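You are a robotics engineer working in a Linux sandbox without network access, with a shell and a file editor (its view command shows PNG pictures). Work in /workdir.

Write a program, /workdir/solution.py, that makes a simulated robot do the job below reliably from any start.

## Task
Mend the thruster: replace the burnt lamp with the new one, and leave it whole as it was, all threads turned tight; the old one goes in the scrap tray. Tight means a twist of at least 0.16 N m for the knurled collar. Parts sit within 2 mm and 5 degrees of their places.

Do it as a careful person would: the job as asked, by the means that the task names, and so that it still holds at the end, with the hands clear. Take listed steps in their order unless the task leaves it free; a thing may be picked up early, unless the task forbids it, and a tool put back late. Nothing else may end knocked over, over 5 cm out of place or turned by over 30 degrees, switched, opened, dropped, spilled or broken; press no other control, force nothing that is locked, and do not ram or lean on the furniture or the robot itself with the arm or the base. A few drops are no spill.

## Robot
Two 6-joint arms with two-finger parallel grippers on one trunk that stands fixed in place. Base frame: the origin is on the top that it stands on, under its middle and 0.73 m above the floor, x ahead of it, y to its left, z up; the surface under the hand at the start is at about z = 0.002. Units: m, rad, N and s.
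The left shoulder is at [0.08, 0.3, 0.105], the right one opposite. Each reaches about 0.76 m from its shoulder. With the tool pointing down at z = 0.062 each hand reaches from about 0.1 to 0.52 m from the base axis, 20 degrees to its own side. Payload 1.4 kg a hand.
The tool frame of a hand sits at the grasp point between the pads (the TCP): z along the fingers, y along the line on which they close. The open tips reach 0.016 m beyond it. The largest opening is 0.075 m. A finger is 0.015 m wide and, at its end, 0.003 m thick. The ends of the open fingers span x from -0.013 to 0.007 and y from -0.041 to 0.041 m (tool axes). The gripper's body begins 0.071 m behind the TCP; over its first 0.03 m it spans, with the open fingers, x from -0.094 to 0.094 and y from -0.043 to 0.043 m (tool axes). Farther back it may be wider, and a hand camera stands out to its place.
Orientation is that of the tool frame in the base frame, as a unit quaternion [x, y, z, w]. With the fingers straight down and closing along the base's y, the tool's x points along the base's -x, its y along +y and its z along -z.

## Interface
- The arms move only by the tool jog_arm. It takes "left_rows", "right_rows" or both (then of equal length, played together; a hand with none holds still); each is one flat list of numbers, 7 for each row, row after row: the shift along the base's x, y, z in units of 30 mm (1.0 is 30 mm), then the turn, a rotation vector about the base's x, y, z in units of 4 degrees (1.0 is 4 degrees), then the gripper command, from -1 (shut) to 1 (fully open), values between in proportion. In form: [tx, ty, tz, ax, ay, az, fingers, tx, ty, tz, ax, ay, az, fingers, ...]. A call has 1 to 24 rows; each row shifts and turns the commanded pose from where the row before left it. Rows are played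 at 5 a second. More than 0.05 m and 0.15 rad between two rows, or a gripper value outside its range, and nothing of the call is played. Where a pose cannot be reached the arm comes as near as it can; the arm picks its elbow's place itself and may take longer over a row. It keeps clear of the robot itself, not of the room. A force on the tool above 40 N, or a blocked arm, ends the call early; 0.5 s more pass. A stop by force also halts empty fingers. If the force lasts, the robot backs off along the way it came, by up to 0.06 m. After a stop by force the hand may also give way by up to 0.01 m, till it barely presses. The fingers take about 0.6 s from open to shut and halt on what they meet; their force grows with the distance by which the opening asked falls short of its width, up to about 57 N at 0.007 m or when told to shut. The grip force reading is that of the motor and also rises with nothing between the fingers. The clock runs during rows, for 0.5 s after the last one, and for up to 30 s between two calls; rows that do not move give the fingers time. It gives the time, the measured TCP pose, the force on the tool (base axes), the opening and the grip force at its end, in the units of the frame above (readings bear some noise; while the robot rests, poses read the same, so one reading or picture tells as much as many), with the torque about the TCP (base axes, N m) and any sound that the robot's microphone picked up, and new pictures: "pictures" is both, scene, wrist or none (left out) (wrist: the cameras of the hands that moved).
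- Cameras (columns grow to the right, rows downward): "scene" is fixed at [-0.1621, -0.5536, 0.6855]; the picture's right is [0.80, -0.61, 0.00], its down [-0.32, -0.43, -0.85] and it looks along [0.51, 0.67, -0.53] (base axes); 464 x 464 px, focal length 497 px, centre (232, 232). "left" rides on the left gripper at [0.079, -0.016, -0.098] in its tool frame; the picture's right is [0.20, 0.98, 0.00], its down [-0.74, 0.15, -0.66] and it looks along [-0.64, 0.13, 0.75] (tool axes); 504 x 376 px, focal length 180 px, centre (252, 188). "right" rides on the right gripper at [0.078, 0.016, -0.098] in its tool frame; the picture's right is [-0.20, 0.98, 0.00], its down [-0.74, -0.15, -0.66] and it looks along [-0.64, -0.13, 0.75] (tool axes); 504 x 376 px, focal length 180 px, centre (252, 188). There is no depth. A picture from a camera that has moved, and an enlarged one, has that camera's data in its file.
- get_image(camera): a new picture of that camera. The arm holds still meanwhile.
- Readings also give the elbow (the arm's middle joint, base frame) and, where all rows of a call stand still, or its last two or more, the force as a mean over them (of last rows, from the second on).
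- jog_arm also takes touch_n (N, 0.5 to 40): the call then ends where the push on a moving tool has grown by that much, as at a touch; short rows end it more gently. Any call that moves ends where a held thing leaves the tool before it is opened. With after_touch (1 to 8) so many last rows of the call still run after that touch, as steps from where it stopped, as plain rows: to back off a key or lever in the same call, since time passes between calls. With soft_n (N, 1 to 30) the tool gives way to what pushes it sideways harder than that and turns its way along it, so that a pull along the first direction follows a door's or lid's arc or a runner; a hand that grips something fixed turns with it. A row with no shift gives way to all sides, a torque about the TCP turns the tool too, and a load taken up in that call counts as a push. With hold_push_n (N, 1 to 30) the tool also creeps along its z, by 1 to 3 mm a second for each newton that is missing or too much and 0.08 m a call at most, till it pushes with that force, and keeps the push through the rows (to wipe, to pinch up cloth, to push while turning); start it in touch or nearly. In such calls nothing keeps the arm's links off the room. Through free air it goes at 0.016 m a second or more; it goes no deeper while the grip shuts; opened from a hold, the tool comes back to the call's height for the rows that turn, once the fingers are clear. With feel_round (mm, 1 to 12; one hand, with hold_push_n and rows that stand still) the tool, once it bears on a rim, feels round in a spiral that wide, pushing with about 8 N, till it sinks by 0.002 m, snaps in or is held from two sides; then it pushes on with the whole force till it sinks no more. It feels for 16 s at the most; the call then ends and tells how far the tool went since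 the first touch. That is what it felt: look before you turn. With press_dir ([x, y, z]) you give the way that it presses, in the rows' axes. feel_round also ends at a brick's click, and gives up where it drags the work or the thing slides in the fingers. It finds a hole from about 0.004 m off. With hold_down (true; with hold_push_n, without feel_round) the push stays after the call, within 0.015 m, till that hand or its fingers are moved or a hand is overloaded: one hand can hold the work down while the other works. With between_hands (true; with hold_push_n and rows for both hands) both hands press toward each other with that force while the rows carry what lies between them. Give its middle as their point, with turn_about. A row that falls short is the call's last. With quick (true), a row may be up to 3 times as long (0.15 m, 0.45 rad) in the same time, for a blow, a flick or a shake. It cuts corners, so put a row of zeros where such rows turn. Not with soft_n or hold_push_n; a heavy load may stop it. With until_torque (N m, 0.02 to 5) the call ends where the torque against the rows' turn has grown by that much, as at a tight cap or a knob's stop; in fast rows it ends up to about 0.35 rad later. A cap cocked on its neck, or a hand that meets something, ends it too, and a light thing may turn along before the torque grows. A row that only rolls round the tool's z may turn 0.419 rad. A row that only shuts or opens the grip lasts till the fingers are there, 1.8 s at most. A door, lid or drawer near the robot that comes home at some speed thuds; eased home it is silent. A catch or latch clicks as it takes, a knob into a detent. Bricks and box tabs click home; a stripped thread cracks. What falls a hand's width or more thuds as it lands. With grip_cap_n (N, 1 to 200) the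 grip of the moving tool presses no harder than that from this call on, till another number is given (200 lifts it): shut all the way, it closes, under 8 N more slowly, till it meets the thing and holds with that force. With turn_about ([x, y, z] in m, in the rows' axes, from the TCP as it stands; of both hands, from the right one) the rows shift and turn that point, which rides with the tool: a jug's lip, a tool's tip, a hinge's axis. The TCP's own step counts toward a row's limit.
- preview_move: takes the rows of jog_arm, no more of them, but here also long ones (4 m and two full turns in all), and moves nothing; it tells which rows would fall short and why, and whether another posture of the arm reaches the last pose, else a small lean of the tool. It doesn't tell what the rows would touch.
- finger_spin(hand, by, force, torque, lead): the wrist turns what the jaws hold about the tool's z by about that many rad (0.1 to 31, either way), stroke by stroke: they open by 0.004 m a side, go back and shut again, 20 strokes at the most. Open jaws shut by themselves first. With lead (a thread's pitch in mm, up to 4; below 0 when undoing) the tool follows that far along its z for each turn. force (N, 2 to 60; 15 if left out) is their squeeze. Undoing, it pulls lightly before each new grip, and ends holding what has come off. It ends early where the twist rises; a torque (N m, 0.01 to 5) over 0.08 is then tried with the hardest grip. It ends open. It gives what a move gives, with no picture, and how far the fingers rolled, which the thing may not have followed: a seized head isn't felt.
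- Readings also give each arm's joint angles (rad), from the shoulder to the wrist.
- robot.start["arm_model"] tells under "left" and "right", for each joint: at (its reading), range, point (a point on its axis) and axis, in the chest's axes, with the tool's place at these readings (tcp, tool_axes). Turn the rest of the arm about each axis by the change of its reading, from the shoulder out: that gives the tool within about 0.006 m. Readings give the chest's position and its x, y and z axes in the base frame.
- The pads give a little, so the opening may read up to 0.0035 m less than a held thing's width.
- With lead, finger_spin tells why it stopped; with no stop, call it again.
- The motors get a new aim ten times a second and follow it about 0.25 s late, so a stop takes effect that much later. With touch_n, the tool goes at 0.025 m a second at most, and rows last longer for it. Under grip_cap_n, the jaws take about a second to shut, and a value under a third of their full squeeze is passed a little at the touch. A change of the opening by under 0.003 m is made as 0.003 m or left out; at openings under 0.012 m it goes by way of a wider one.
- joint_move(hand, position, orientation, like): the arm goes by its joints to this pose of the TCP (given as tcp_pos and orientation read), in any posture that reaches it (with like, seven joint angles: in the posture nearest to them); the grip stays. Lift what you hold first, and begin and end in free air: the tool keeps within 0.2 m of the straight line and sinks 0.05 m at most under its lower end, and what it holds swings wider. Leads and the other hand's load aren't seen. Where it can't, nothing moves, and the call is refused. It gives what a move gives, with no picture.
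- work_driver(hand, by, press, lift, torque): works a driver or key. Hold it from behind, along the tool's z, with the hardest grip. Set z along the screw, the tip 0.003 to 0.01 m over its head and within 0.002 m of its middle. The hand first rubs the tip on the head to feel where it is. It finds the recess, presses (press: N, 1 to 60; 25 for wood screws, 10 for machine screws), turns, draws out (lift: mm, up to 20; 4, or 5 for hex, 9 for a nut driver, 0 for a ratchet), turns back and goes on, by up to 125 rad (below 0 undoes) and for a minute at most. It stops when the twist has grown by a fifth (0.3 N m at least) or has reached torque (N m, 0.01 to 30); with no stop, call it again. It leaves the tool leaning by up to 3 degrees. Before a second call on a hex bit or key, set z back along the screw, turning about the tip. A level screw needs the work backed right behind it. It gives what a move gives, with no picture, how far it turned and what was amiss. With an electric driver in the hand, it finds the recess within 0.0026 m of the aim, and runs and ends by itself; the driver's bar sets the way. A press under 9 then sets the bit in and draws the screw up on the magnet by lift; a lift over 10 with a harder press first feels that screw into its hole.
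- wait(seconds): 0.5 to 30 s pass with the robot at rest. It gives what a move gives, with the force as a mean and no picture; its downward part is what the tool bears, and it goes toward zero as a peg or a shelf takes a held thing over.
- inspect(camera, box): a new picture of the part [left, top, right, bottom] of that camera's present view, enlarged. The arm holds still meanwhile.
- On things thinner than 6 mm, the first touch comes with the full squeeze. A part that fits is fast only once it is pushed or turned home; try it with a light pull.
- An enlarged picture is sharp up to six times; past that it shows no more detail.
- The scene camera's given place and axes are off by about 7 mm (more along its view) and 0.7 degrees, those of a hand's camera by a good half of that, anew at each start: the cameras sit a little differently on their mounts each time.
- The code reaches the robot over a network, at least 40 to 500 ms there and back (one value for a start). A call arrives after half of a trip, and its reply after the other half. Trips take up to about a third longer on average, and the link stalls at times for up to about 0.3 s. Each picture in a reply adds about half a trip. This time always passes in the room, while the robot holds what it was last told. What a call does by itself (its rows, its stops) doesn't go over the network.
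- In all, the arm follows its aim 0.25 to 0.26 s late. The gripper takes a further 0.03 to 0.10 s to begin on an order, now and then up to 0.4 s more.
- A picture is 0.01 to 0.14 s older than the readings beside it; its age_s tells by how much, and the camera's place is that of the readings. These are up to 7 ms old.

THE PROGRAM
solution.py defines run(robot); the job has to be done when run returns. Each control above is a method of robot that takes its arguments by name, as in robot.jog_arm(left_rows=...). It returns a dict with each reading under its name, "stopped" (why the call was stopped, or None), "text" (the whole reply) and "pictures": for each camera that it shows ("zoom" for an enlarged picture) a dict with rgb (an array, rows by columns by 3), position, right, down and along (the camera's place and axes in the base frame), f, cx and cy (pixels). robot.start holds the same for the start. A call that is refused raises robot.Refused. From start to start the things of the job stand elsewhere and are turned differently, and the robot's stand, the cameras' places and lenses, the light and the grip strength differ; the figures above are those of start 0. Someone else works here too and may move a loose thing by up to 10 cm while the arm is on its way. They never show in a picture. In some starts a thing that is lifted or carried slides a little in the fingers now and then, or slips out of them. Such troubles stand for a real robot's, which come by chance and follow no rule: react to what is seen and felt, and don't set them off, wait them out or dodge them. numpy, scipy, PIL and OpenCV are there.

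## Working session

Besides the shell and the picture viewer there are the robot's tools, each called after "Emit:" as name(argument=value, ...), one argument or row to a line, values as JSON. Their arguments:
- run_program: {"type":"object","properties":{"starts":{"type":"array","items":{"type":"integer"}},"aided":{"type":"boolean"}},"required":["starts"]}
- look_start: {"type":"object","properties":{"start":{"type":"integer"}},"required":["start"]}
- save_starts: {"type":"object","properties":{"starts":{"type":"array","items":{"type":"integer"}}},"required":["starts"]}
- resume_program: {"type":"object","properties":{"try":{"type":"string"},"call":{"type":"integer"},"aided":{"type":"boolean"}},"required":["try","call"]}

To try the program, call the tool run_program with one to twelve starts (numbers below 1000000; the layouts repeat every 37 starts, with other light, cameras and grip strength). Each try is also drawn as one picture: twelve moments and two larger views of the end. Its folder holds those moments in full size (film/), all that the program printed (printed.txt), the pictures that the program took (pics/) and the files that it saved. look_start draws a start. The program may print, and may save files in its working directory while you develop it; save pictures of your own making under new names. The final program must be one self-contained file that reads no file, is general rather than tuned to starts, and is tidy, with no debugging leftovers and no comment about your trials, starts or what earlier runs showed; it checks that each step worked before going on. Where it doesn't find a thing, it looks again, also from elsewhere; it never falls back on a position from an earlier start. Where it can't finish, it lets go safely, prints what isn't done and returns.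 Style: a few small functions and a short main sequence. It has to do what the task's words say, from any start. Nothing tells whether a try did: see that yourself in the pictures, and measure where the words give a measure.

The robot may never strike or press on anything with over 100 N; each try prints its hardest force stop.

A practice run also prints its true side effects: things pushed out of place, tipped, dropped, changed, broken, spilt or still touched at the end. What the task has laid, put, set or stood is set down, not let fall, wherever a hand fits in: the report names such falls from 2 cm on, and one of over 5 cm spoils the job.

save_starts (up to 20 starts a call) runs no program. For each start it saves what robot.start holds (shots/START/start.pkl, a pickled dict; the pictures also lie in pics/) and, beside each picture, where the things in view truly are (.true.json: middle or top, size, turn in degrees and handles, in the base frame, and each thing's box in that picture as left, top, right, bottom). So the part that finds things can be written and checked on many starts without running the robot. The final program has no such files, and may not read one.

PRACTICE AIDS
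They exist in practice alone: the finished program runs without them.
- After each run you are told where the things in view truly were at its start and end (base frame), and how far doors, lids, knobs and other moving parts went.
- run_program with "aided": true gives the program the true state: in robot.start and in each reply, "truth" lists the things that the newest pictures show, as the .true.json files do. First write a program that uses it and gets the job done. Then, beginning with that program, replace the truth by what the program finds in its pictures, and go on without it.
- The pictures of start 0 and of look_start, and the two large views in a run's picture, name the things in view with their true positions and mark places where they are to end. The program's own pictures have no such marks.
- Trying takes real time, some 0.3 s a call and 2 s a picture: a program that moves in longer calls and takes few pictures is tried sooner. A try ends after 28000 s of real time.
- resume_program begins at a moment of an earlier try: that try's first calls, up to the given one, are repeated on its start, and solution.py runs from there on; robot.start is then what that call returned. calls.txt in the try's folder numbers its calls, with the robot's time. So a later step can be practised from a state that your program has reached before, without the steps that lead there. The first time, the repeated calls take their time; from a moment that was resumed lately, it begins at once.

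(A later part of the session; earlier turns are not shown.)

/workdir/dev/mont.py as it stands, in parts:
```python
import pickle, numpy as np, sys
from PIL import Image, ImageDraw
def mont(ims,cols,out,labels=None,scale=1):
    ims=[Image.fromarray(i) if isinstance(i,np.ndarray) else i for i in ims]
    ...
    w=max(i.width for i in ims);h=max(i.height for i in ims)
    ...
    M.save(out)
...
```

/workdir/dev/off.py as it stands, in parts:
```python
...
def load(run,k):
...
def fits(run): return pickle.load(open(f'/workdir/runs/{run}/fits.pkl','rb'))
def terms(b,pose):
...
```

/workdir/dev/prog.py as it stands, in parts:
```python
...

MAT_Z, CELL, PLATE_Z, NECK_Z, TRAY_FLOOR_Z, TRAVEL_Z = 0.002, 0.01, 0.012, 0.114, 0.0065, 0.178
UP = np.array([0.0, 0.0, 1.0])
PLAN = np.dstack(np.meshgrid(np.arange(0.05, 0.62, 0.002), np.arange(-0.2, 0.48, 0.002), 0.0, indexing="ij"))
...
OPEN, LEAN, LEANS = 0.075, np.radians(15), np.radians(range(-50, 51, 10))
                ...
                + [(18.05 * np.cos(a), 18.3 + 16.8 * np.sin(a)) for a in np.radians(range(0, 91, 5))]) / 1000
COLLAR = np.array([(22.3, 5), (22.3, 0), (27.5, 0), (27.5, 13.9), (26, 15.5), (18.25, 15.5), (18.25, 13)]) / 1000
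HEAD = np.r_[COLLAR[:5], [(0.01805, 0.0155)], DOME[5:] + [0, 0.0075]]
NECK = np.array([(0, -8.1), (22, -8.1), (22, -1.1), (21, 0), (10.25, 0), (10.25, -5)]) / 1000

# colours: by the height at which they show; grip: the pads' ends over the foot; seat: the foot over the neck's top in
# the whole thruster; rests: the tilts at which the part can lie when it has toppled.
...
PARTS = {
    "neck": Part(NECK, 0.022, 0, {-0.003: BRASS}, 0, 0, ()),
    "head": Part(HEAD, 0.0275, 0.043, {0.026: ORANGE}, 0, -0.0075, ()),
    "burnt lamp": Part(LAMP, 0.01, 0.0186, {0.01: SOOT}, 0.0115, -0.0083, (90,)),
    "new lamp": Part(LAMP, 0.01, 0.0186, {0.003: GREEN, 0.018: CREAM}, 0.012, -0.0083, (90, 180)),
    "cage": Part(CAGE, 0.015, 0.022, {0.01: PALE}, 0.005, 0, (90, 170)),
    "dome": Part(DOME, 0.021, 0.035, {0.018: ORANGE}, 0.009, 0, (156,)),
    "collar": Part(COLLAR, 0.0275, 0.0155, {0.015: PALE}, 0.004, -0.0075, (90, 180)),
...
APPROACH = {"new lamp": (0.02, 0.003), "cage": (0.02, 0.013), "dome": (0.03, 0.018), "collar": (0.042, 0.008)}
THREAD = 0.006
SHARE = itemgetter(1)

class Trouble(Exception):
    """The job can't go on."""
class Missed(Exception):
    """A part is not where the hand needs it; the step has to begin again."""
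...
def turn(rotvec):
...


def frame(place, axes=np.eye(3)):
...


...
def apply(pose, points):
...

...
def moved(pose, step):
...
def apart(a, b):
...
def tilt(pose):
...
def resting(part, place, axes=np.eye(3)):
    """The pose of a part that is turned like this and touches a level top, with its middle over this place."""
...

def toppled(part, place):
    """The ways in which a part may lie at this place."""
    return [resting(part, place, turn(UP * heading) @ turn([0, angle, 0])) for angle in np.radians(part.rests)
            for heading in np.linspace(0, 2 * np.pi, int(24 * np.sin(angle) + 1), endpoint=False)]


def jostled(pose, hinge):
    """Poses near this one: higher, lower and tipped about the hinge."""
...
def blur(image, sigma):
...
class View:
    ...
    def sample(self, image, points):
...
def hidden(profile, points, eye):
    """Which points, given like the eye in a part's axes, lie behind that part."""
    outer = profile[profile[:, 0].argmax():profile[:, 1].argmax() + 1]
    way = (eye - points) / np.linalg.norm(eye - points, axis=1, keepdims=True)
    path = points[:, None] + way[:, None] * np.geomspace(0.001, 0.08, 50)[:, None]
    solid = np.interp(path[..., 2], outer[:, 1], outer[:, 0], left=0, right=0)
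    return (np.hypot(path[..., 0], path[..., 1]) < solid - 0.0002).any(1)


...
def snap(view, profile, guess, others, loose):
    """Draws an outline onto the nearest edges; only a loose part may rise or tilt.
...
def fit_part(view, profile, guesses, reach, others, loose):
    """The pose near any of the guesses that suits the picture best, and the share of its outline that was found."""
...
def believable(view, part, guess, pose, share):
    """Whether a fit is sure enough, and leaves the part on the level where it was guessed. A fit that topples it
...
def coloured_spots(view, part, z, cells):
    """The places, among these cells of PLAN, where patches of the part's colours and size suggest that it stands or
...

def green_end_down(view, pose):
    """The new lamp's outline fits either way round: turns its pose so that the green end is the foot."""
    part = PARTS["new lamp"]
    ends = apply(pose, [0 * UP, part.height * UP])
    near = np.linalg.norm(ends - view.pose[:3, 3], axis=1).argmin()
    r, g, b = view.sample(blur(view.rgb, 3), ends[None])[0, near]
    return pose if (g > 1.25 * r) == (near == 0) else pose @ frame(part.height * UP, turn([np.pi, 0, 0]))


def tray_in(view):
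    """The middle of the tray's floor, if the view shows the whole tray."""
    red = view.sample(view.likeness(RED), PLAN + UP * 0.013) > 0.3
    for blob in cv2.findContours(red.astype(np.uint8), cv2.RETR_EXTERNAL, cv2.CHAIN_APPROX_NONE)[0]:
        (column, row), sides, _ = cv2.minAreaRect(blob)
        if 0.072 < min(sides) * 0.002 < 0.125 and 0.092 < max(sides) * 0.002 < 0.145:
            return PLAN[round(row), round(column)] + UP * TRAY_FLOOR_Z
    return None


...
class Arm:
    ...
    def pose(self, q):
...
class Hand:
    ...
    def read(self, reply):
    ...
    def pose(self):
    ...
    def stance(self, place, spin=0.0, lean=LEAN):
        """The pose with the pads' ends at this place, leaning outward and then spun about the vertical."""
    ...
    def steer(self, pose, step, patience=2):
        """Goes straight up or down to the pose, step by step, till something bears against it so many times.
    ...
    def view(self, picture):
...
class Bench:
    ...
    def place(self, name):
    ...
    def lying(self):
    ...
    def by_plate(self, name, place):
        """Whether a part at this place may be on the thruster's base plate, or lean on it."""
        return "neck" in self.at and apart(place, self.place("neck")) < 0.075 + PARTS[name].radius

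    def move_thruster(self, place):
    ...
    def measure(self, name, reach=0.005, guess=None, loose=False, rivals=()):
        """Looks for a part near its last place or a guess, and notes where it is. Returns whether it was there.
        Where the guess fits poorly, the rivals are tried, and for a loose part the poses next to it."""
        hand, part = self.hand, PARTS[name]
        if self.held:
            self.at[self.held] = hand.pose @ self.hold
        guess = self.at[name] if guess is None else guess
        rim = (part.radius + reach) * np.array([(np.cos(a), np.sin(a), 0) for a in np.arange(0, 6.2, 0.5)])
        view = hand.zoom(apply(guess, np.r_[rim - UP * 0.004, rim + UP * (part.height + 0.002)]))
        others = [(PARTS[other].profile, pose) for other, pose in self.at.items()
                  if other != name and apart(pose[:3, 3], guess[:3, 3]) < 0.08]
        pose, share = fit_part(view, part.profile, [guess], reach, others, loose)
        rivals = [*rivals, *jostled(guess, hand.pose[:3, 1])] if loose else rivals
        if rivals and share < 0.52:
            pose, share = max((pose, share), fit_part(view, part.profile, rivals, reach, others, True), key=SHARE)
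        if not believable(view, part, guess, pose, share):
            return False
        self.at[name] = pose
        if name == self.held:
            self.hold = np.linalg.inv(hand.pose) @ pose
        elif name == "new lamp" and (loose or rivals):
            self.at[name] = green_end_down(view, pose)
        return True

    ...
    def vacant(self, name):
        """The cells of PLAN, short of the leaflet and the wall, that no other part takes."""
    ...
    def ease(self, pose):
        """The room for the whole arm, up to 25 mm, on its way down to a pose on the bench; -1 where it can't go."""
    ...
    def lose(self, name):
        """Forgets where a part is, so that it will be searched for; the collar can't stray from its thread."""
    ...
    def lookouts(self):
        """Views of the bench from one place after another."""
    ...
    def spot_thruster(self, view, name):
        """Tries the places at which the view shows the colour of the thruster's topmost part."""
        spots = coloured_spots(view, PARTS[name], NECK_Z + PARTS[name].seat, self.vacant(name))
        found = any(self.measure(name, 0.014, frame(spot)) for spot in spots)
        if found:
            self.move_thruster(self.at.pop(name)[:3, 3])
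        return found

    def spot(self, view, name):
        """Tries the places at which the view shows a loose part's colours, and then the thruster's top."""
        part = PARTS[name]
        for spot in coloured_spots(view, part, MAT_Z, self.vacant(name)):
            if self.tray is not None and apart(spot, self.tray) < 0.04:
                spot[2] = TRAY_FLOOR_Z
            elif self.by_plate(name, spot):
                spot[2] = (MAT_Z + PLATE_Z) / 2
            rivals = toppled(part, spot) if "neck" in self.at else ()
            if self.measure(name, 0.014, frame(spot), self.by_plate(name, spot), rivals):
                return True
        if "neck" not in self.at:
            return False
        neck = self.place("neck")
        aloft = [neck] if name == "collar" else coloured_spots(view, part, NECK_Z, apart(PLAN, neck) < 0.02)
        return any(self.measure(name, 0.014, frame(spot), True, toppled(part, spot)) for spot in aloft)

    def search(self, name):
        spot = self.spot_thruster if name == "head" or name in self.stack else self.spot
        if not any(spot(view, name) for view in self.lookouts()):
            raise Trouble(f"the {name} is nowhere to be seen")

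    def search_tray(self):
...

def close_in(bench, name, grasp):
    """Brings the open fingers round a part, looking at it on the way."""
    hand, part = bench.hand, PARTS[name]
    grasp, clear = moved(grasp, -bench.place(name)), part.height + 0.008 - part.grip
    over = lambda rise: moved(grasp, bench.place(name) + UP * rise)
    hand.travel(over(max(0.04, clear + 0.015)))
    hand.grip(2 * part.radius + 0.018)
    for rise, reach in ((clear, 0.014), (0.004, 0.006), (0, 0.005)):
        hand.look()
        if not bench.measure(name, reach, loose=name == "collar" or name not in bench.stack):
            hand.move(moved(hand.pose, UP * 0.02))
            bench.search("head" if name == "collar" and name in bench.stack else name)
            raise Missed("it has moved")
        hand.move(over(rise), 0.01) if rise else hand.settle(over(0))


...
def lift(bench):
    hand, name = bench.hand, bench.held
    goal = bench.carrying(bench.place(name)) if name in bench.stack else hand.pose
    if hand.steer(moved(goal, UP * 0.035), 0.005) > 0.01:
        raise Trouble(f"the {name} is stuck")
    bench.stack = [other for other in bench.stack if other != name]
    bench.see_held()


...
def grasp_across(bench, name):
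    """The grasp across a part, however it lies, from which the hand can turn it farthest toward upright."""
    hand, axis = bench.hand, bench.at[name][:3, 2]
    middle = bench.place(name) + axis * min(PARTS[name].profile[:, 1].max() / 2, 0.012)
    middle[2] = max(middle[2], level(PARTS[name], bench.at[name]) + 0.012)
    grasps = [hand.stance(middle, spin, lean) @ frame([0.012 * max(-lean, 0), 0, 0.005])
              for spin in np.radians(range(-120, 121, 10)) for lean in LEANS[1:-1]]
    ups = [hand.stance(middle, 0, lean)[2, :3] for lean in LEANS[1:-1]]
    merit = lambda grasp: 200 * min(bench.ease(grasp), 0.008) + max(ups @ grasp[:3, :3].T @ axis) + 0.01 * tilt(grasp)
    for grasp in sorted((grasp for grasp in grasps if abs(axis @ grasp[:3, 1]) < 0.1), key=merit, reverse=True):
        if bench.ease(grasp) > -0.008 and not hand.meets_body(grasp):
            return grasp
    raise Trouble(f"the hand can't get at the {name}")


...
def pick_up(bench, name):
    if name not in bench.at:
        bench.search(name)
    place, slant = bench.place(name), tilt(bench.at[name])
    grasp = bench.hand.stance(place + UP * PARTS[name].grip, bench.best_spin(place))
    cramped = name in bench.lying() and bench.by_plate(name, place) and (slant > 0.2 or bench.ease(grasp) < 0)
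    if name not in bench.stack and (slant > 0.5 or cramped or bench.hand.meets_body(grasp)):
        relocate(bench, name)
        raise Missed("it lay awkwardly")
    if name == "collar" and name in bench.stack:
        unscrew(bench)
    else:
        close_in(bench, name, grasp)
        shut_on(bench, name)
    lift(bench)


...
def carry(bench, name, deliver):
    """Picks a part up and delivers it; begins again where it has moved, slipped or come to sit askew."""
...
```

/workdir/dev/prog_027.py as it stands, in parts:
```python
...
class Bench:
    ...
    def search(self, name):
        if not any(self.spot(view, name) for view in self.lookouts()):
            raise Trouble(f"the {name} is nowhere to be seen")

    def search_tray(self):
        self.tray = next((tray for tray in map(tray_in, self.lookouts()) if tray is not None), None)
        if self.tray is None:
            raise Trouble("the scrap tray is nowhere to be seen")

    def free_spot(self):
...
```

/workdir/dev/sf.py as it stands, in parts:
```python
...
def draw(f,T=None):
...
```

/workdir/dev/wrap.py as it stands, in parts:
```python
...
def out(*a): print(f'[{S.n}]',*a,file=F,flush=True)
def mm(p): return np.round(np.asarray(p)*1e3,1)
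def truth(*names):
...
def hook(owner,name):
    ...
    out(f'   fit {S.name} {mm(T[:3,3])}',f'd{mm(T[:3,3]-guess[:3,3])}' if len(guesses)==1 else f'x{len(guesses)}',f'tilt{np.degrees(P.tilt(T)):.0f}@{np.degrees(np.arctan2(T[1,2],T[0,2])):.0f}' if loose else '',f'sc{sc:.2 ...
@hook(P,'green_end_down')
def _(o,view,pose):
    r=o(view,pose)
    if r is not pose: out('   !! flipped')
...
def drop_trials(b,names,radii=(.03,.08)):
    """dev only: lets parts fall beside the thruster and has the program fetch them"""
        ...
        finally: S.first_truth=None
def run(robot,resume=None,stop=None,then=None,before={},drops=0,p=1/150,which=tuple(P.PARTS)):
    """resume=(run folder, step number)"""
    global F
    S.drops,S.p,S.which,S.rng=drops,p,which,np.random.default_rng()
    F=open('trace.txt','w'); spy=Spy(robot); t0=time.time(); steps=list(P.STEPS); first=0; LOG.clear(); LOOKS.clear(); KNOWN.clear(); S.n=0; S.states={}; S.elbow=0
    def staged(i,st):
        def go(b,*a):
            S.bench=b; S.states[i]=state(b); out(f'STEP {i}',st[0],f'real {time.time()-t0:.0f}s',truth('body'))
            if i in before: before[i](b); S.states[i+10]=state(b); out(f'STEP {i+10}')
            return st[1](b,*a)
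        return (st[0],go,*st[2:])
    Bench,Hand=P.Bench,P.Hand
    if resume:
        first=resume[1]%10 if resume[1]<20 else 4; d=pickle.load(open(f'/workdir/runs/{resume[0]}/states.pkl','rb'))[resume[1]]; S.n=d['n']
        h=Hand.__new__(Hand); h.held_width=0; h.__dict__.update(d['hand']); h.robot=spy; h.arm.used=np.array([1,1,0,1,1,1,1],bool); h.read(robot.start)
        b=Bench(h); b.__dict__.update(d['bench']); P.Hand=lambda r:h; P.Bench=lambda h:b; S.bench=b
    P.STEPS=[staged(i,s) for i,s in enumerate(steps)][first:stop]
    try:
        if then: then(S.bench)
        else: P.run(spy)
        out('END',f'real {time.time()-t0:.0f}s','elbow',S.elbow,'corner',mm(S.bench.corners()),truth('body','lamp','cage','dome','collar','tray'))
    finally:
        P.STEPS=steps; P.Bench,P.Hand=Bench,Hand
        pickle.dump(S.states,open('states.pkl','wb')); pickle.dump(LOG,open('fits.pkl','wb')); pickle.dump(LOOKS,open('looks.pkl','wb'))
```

```bash
cd /workdir; python - <<'E'
s=open('dev/prog.py').read()
def rep(a,b):
    global s
    assert s.count(a)==1,a
    s=s.replace(a,b)
rep('0.002, 0.01, 0.012, 0.114,','0.002, 0.01, 0.016, 0.114,')
rep('0.009, 0, (156,)),','0.009, 0, (126, 156)),')
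rep('''THREAD = 0.006
''','''COVERS = {"dome": "collar", "cage": "dome", "burnt lamp": "cage"}
THREAD = 0.006
''')
rep('''def toppled(part, place):
    """The ways in which a part may lie at this place."""
    return [resting(part, place, turn(UP * heading) @ turn([0, angle, 0])) for angle in np.radians(part.rests)
''','''def toppled(part, place, propped=False):
    """The ways in which a part may lie at this place; one that is propped up may lean, too."""
    return [resting(part, place, turn(UP * heading) @ turn([0, angle, 0]))
            for angle in np.radians(part.rests + (23, 157) * propped)
''')
a=s.index('def green_end_down('); b=s.index('def tray_in(')
s=s[:a]+'''def right_way_round(view, name, pose):
    """The outlines of the new lamp and the cage fit either way round; the lamp's foot is green, the cage's is smooth."""
    ends = np.array([0, PARTS[name].profile[:, 1].max()])
    near = np.linalg.norm(apply(pose, np.outer(ends, UP)) - view.pose[:3, 3], axis=1).argmin()
    ring = [(0.0075 * np.cos(a), 0.0075 * np.sin(a), ends[near]) for a in np.linspace(0, 2 * np.pi, 96)]
    if name == "cage":
        shades = view.sample(np.log(blur(view.rgb.sum(-1) + 1, 1)), apply(pose, [ring]))[0]
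        foot = np.median(abs(shades - np.roll(shades, 3))) < 0.07
    else:
        r, g, b = view.sample(blur(view.rgb, 3), apply(pose, [[UP * ends[near]]]))[0, 0]
        foot = g > 1.25 * r
    return pose if foot == (near == 0) else pose @ frame(ends[1] * UP, turn([np.pi, 0, 0]))


'''+s[b:]
rep('''        elif name == "new lamp" and (loose or rivals):
            self.at[name] = green_end_down(view, pose)
''','''        elif (name == "new lamp" and rivals) or (name == "cage" and tilt(pose) > 0.15):
            self.at[name] = right_way_round(view, name, pose)
''')
rep('''        return "neck" in self.at and apart(place, self.place("neck")) < 0.075 + PARTS[name].radius
''','''        return bool("neck" in self.at and place[2] < NECK_Z / 2
                    and apart(place, self.place("neck")) < 0.07 + PARTS[name].radius)

    def outward(self, name):
        """The direction away from the thruster for a part by its plate, and zero for any other."""
        away = (self.place(name) - self.place("neck")) * [1, 1, 0]
        return away / np.linalg.norm(away) if self.by_plate(name, self.place(name)) else 0 * away
''')
rep('''        part = PARTS[name]
        for spot in coloured_spots(view, part, MAT_Z, self.vacant(name)):
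            if self.tray is not None and apart(spot, self.tray) < 0.04:
                spot[2] = TRAY_FLOOR_Z
            elif self.by_plate(name, spot):
                spot[2] = (MAT_Z + PLATE_Z) / 2
            rivals = toppled(part, spot) if "neck" in self.at else ()
            if self.measure(name, 0.014, frame(spot), self.by_plate(name, spot), rivals):
                return True
        if "neck" not in self.at:
            return False
        neck = self.place("neck")
''','''        part, cells = PARTS[name], self.vacant(name)
        if "neck" not in self.at:
            return any(self.measure(name, 0.014, frame(spot)) for spot in coloured_spots(view, part, MAT_Z, cells))
        neck, eye = self.place("neck"), view.pose[:3, 3]
        sights = np.array([PLAN + (eye - PLAN) * height / eye[2] for height in np.arange(0.02, 0.14, 0.01)])
        for spot in coloured_spots(view, part, MAT_Z, cells & (apart(sights, neck).min(0) > 0.025)):
            propped = self.by_plate(name, spot)
            if propped:
                spot[2] = (MAT_Z + PLATE_Z) / 2
            elif self.tray is not None and apart(spot, self.tray) < 0.04:
                spot[2] = TRAY_FLOOR_Z
            if self.measure(name, 0.014, frame(spot), propped, toppled(part, spot, propped)):
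                return True
''')
rep('''        """Tries the places at which the view shows the colour of the thruster's topmost part."""''',
    '''        """Tries the places at which the view shows the colour of this part of the thruster."""''')
rep('''        spot = self.spot_thruster if name == "head" or name in self.stack else self.spot
        if not any(spot(view, name) for view in self.lookouts()):
            raise Trouble(f"the {name} is nowhere to be seen")
''','''        if not any(self.spot(view, name) for view in self.lookouts()):
            raise Trouble(f"the {name} is nowhere to be seen")

    def search_thruster(self):
        marks = ["head"] if "collar" in self.stack else [name for name in ("dome", "neck") if name in self.stack]
        if not any(self.spot_thruster(view, name) for view in self.lookouts() for name in marks):
            raise Trouble("the thruster is nowhere to be seen")
''')
rep('''        bench.search(name)
        return False
''','''        bench.search_thruster()
        return False
''')
rep('''def close_in(bench, name, grasp):
    """Brings the open fingers round a part, looking at it on the way."""
    hand, part = bench.hand, PARTS[name]
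''','''def look_again(bench, name):
    """Searches for a part that is not where it was. If the thruster still stands there, but without it, it may have
    come away inside the part that covered it, so that one is moved."""
    if name not in bench.stack:
        return bench.search(name)
    before = bench.place("neck")
    bench.search_thruster()
    if name in COVERS and apart(before, bench.place("neck")) < 0.008:
        bench.lose(name)
        carry(bench, COVERS[name], park)


def close_in(bench, name, grasp):
    """Brings the open fingers round a part, looking at it on the way."""
    hand, part, axis = bench.hand, PARTS[name], bench.at[name][:3, 2]
''')
rep('''            bench.search("head" if name == "collar" and name in bench.stack else name)
            raise Missed("it has moved")
''','''            look_again(bench, name)
            raise Missed("it has moved")
        if axis @ bench.at[name][:3, 2] < 0.96:
            raise Missed("it lies otherwise than it seemed")
''')
rep('''    if hand.steer(moved(goal, UP * 0.035), 0.005) > 0.01:''','''    if hand.steer(moved(goal, UP * 0.035 + 0.012 * bench.outward(name)), 0.005) > 0.01:''')
rep('''    grasps = [hand.stance(middle, spin, lean) @ frame([0.012 * max(-lean, 0), 0, 0.005])
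              for spin in np.radians(range(-120, 121, 10)) for lean in LEANS[1:-1]]
''','''    grasps = [hand.stance(middle, spin, lean) @ frame([0.012 * max(-lean, 0), 0, 0.005])
              for spin in np.radians(range(-120, 121, 10)) for lean in LEANS[1:-1]]
    hinge = np.cross(UP, bench.outward(name))
    grasps += [frame(middle + UP * 0.01 * angle, turn(angle * hinge)) @ moved(grasp, -middle)
               for angle in (0.18, 0.36) for grasp in grasps if hinge.any()]
''')
rep('''    for grasp in sorted((grasp for grasp in grasps if abs(axis @ grasp[:3, 1]) < 0.1), key=merit, reverse=True):''',
'''    square = (grasp for grasp in grasps if abs(axis @ grasp[:3, 1]) < (0.2 if hinge.any() else 0.1))
    for grasp in sorted(square, key=merit, reverse=True):''')
rep('''    cramped = name in bench.lying() and bench.by_plate(name, place) and (slant > 0.2 or bench.ease(grasp) < 0)''',
    '''    cramped = bench.by_plate(name, place) and (slant > 0.2 or bench.ease(grasp) < 0)''')
open('dev/prog.py','w').write(s)
w=open('dev/wrap.py').read()
w=w.replace("""@hook(P,'green_end_down')
def _(o,view,pose):
    r=o(view,pose)""","""@hook(P,'right_way_round')
def _(o,view,name,pose):
    r=o(view,name,pose)""")
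w=w.replace("FULL={","""@hook(P.Bench,'search_thruster')
def _(o,b):
    try: o(b)
    finally: out('  !! searched thruster',mm(b.place('neck')),truth('body'))
FULL={""")
open('dev/wrap.py','w').write(w)
E
cat > dev/off2.py <<'E'
from off import *
import time
for run,k,name,n in(('053_start8',20,'collar',294),('053_start20',23,'new lamp',798),('053_start8',22,'dome',450),('053_start255',23,'new lamp',1285)):
    b=load(run,k); f=max([f for f in fits(run) if f['name']==name and n-10<=f['n']<=n],key=lambda f:f['sc']); b.at[name]=T=f['T']; b.hand.meets_body=lambda g:False; t=time.time()
    try: g=P.grasp_across(b,name); print(run,name,g[:3,2]*10,'y',g[:3,1]*10,terms(b,g),'out',b.outward(name)*10,round(time.time()-t))
    except P.Trouble as e: print(run,e)
for run,name,ns in(('053_start3','collar',(289,311)),('053_start27','collar',(1303,1313,1321,1328))):
    part=P.PARTS[name]
    for f in fits(run):
        if f['n'] in ns and len(f['guesses'])==1:
            t=time.time(); spot=f['guess'][:3,3].copy(); spot[2]=.009
            T,sc=P.fit_part(f['view'],part.profile,[*P.toppled(part,spot,True),*P.jostled(P.frame(spot),f['tool'][:3,1])],.014,f['others'],True)
            print(run,f['n'],T[:3,3]*1e3,round(np.degrees(P.tilt(T))),round(sc,2),P.believable(f['view'],part,P.frame(spot),T,sc),round(time.time()-t))
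E
cd dev; python off2.py
```

```text
053_start8 collar [-3.2 -1.5 -9.4] y [ 8.9  3.  -3.5] [ 20.9 130.3  68.7] out [ 9.   4.4 -0. ] 7
053_start20 new lamp [-2.  -7.  -6.9] y [-9.8  1.4  1.5] [-1.8 70.7 95. ] out [ 8.9  4.5 -0. ] 2
053_start8 dome [ 4.8  5.5 -6.8] y [ 6.6 -7.4 -1.4] [ 13.3 181.1 124. ] out [  0.2 -10.   -0. ] 15
053_start255 new lamp [-3.6 -6.7 -6.5] y [-8.5  5.2 -0.7] [  7.3 142.4 109.8] out [ 1.6  9.9 -0. ] 16
053_start3 289 [401.6 121.4  22.6] 24 0.21 False 21
053_start3 311 [420.6 119.8  12.4] 22 0.77 True 22
053_start27 1303 [441.1  75.5   2.4] 23 0.31 False 19
053_start27 1313 [430.3  85.2  34. ] 158 0.29 False 20
053_start27 1321 [430.2  81.4  14.8] 20 0.52 True 21
053_start27 1328 [436.9  82.3  25.6] 161 0.44 False 21
```

```bash
cd /workdir/dev; cat > off3.py <<'E'
from off import *
from sf import draw,mont
ims=[];lab=[]
for run,name,ns in(('053_start3','collar',(289,)),('053_start27','collar',(1303,1313,1321,1328))):
    part=P.PARTS[name]
    for f in fits(run):
        if f['n'] in ns and len(f['guesses'])==1:
            spot=f['guess'][:3,3].copy(); spot[2]=.009
            gs=P.toppled(part,spot,True)
            for sel in ([g for g in gs if P.tilt(g)<1],[g for g in gs if P.tilt(g)>2]):
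                T,sc=P.fit_part(f['view'],part.profile,sel,.014,f['others'],True); ims.append(draw(f,T)); lab.append(f"{f['n']} {np.degrees(P.tilt(T)):.0f} {sc:.2f} z{T[2,3]*1e3:.0f}")
mont(ims,4,'m.png',lab,.36)
E
python off3.py
```

```text
(no output)
```

View /workdir/dev/m.png

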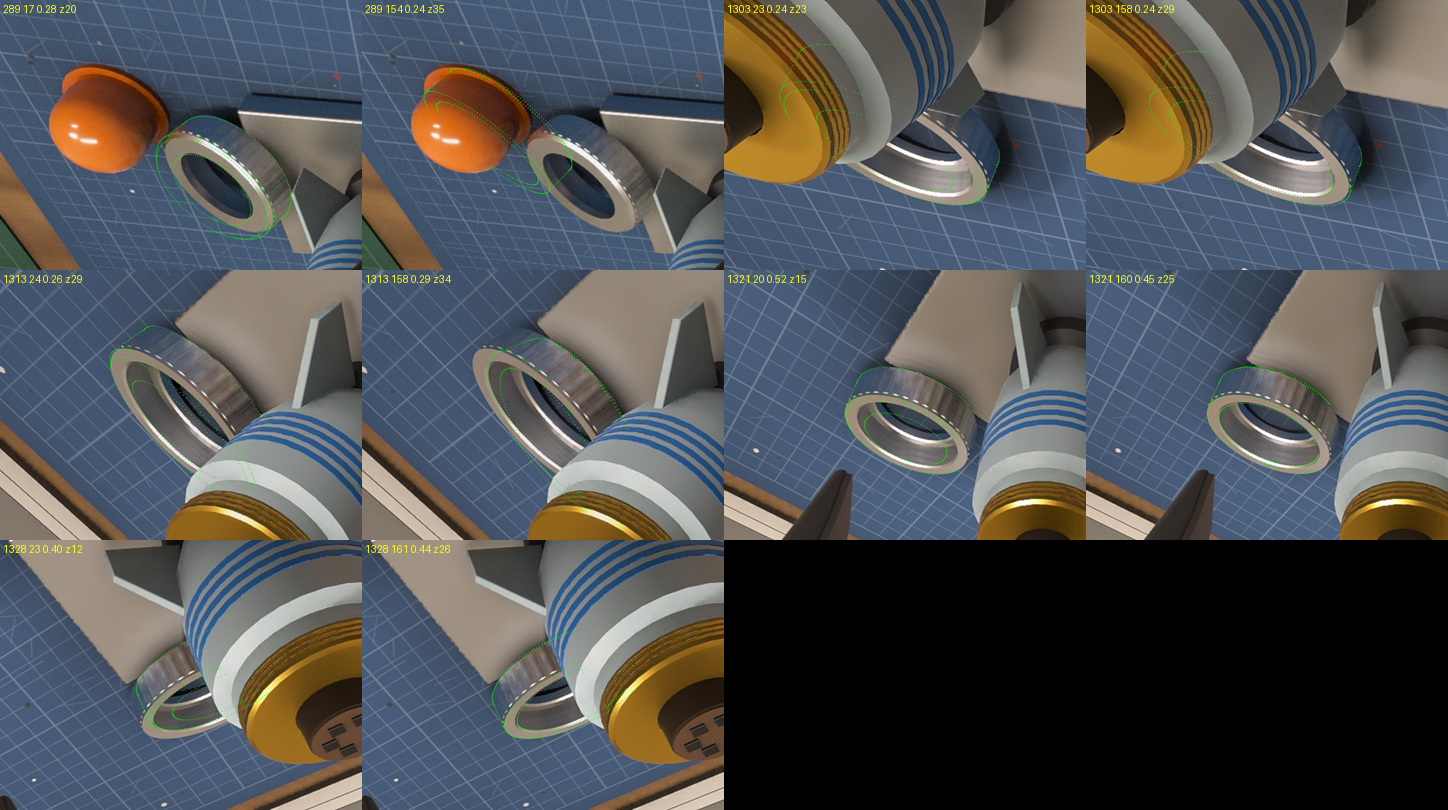

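```bash
cd /workdir/dev; cat > off3.py <<'E'
from off import *
from sf import draw,mont
L=[f for r in('053_start27','053_start20') for f in fits(r) if f['name']=='collar' and P.tilt(f['T'])>2.6 and f['sc']>.45]
print([(f['n'],round(f['sc'],2)) for f in L])
for bore in (21.5,22.3,22.7,23.1,23.5):
    prof=P.COLLAR.copy(); prof[:2,0]=bore/1000
    print(bore,[round(P.snap(f['view'],prof,f['T'],f['others'],True)[1],2) for f in L])
L=sorted(L,key=lambda f:-f['view'].f/np.linalg.norm(f['view'].pose[:3,3]-f['T'][:3,3]))
mont([draw(f) for f in (L[0],L[-2])],2,'m.png',[0,1],.7)
E
python off3.py
```

```text
[(934, np.float64(0.48)), (942, np.float64(0.49)), (943, np.float64(0.49)), (950, np.float64(0.48)), (951, np.float64(0.49)), (958, np.float64(0.7)), (965, np.float64(0.76)), (968, np.float64(0.89)), (971, np.float64(0.93)), (987, np.float64(0.86)), (832, np.float64(0.52)), (839, np.float64(0.75)), (842, np.float64(0.92)), (845, np.float64(0.94)), (867, np.float64(0.94))]
21.5 [np.float64(0.5), np.float64(0.51), np.float64(0.5), np.float64(0.37), np.float64(0.39), np.float64(0.58), np.float64(0.66), np.float64(0.63), np.float64(0.58), np.float64(0.55), np.float64(0.55), np.float64(0.72), np.float64(0.67), np.float64(0.59), np.float64(0.57)]
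22.3 [np.float64(0.48), np.float64(0.49), np.float64(0.49), np.float64(0.49), np.float64(0.48), np.float64(0.7), np.float64(0.77), np.float64(0.89), np.float64(0.92), np.float64(0.86), np.float64(0.51), np.float64(0.76), np.float64(0.92), np.float64(0.95), np.float64(0.95)]
22.7 [np.float64(0.44), np.float64(0.45), np.float64(0.45), np.float64(0.44), np.float64(0.43), np.float64(0.66), np.float64(0.55), np.float64(0.54), np.float64(0.54), np.float64(0.5), np.float64(0.47), np.float64(0.63), np.float64(0.55), np.float64(0.55), np.float64(0.51)]
23.1 [np.float64(0.73), np.float64(0.74), np.float64(0.74), np.float64(0.7), np.float64(0.71), np.float64(0.88), np.float64(0.99), np.float64(1.0), np.float64(0.99), np.float64(0.95), np.float64(0.73), np.float64(1.0), np.float64(1.0), np.float64(1.0), np.float64(0.96)]
23.5 [np.float64(0.43), np.float64(0.44), np.float64(0.44), np.float64(0.5), np.float64(0.48), np.float64(0.58), np.float64(0.54), np.float64(0.54), np.float64(0.53), np.float64(0.49), np.float64(0.53), np.float64(0.56), np.float64(0.54), np.float64(0.54), np.float64(0.51)]
```

View /workdir/dev/m.png

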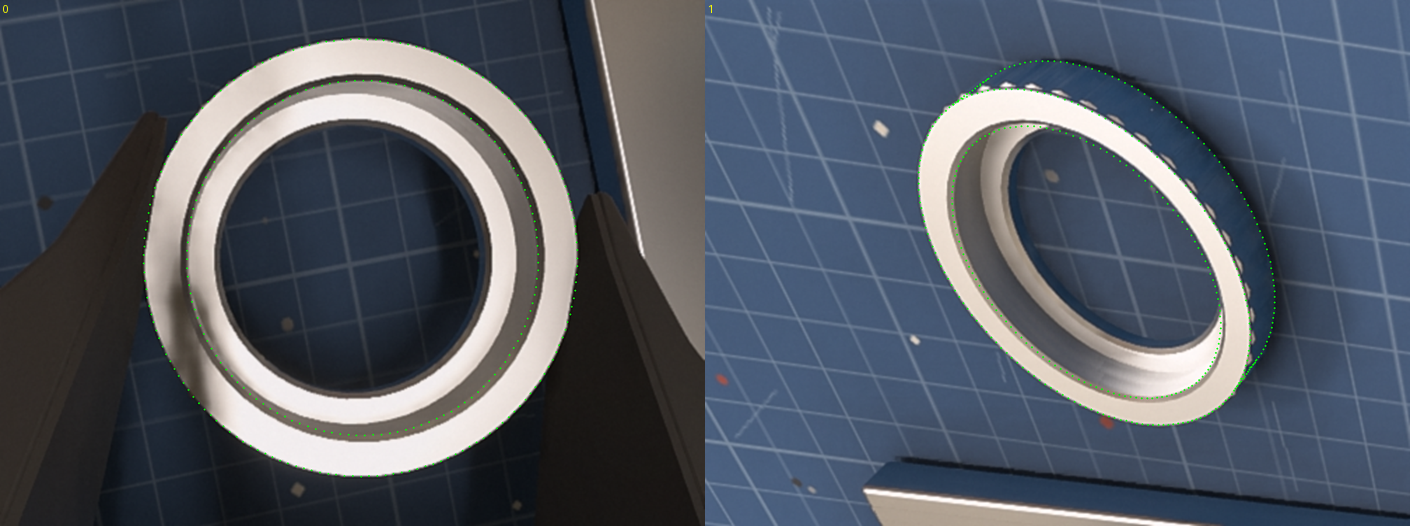

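```bash
cd /workdir; python - <<'E'
s=open('dev/prog.py').read()
def rep(a,b):
    global s
    assert s.count(a)==1,a
    s=s.replace(a,b)
rep('[(22.3, 5), (22.3, 0),','[(23.1, 5), (23.1, 0),')
rep('''(10.25, 0), (10.25, -5)]) / 1000
''','''(10.25, 0), (10.25, -5)]) / 1000
BODY = np.array([(27, -80), (27, -15), (22, -8)]) / 1000
''')
rep('np.geomspace(0.001, 0.08, 50)','np.geomspace(0.001, 0.164, 58)')
rep('''        pose, share = fit_part(view, part.profile, [guess], reach, others, loose)
''','''        if self.by_plate(name, guess[:3, 3]):
            others.append((BODY, self.at["neck"]))
        pose, share = fit_part(view, part.profile, [guess], reach, others, loose)
''')
open('dev/prog.py','w').write(s)
E
cat > solution.py <<'E'
import sys; sys.path.insert(0,'/workdir/dev')
import wrap
def run(robot): wrap.run(robot,resume=('053_start14',3))
E
grep -n "STEP 3" runs/053_start14/trace.txt
```

```text
73:[209] STEP 3 take the cage off real 208s thruster body[0.332, 0.11, 0.058]y-81t0
```

Emit:
resume_program(
  try="053_start14",
  call=209,
  aided=true,
)

```text
start 14: the program ran to its end; ended at 1063 s after 560 calls; force stops 0; side effects: none; picture: runs/054_start14/film.png
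truly, at the start (base frame, m): thruster body middle [0.332, 0.11, 0.058], turned -82.0 degrees; lamp middle [0.343, 0.009, 0.012], turned -83.0 degrees; thruster dome middle [0.332, 0.11, 0.132], turned -82.0 degrees; knurled collar middle [0.332, 0.11, 0.114], turned -82.0 degrees; scrap top [0.3, 0.283, 0.006], turned -90.0 degrees; landing leg middle [0.441, -0.263, 0.044], turned 180.0 degrees; landing leg middle [0.441, -0.219, 0.044], turned -180.0 degrees; white fuel tank middle [0.34, -0.262, 0.024], turned -90.0 degrees; scrap tray middle [0.3, 0.283, 0.013], turned -90.0 degrees; orange fuel tank middle [0.34, -0.202, 0.024], turned -90.0 degrees; landing leg middle [0.441, -0.175, 0.044], turned -180.0 degrees; moon base middle [0.37, -0.412, 0.037], turned -90.0 degrees; orange fuel tank middle [0.27, -0.262, 0.024], turned -90.0 degrees; landing leg middle [0.441, -0.131, 0.044], turned -180.0 degrees; white fuel tank middle [0.28, -0.137, 0.024], turned -90.0 degrees; leaflet middle [0.638, 0.194, 0.133], turned -90.0 degrees
truly, at the end (base frame, m): thruster body middle [0.331, 0.112, 0.058], turned -85.0 degrees; thruster dome middle [0.331, 0.112, 0.132], turned -55.0 degrees; knurled collar middle [0.331, 0.112, 0.114], turned -30.0 degrees; burnt lamp middle [0.304, 0.286, 0.016], turned -41.0 degrees; scrap top [0.3, 0.283, 0.006], turned -90.0 degrees; landing leg middle [0.441, -0.263, 0.044], turned 180.0 degrees; landing leg middle [0.441, -0.219, 0.044], turned -180.0 degrees; white fuel tank middle [0.34, -0.262, 0.024], turned -90.0 degrees; orange fuel tank middle [0.34, -0.202, 0.024], turned -90.0 degrees; landing leg middle [0.441, -0.175, 0.044], turned -180.0 degrees; moon base middle [0.37, -0.412, 0.037], turned -90.0 degrees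; orange fuel tank middle [0.27, -0.262, 0.024], turned -90.0 degrees; landing leg middle [0.441, -0.131, 0.044], turned -180.0 degrees; white fuel tank middle [0.28, -0.137, 0.024], turned -90.0 degrees; scrap tray middle [0.3, 0.283, 0.013], turned -90.0 degrees; leaflet middle [0.644, -0.442, 0.133], turned -90.0 degrees
Once more for the cage: it has moved.
```

```bash
cd /workdir; grep -E "STEP|searched|let_go (dome|cage)|nip True" runs/054_start14/trace.txt | sed 's/thruster //g' | cut -c1-120 | head -14; python - <<'E'
w=open('/workdir/dev/wrap.py').read()
w=w.replace("def run(robot,resume","""def shove(b):
    \"\"\"dev only: pretends that the thruster stood elsewhere\"\"\"
    a=np.random.default_rng().uniform(0,6.28); b.move_thruster(b.place('neck')+.04*np.array([np.cos(a),np.sin(a),0])); out('SHOVED')
def run(robot,resume""")
open('/workdir/dev/wrap.py','w').write(w)
E
cat > solution.py <<'E'
import sys; sys.path.insert(0,'/workdir/dev')
import wrap
def run(robot): wrap.run(robot,stop=5,before={1:wrap.shove,2:wrap.shove,3:wrap.shove,4:lambda b:wrap.drop_trials(b,['collar','cage','new lamp','collar','cage','new lamp','collar','dome','dome'])})
E
```

```text
[209] STEP 3 take the cage off real 0s body[0.332, 0.11, 0.058]y-81t0
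[220]   !! searched [322.4 107.2 114. ] body[0.332, 0.11, 0.058]y-81t0
[264]   let_go dome w0.0472 T0.02 dome[0.259, 0.002, 0.02]y-74t0
[272]   !! searched cage [420.3 290.6   2. ] 0 vane cage[0.43, 0.293, 0.013]y-12t0
[311]   let_go cage w0.0421 T0.04 vane cage[0.4, 0.343, 0.013]y-4t0
[314] STEP 4 put the burnt lamp in the scrap tray real 69s body[0.332, 0.11, 0.058]y-81t0
[360] STEP 5 put the new lamp in real 95s body[0.332, 0.11, 0.058]y-81t0
[432] STEP 6 put the cage back real 136s body[0.332, 0.11, 0.058]y-81t0
[505]   let_go cage w0.042 T-0.01 vane cage[0.331, 0.111, 0.125]y-47t0
[508] STEP 7 put the dome back real 184s body[0.332, 0.11, 0.058]y-81t0
[568]   let_go dome w0.0472 T-0.02 dome[0.331, 0.11, 0.132]y-52t0
[571] STEP 8 screw the collar tight real 225s body[0.332, 0.11, 0.058]y-81t0
[764]    nip True idle 0.04 0.03 0.09 0.09 0.07 0.03 0.03 0.05 0.03 0.04 0.09 0.1 0.17 0.18 0.19 0.27 0.29 0.24 0.46 0.4
```

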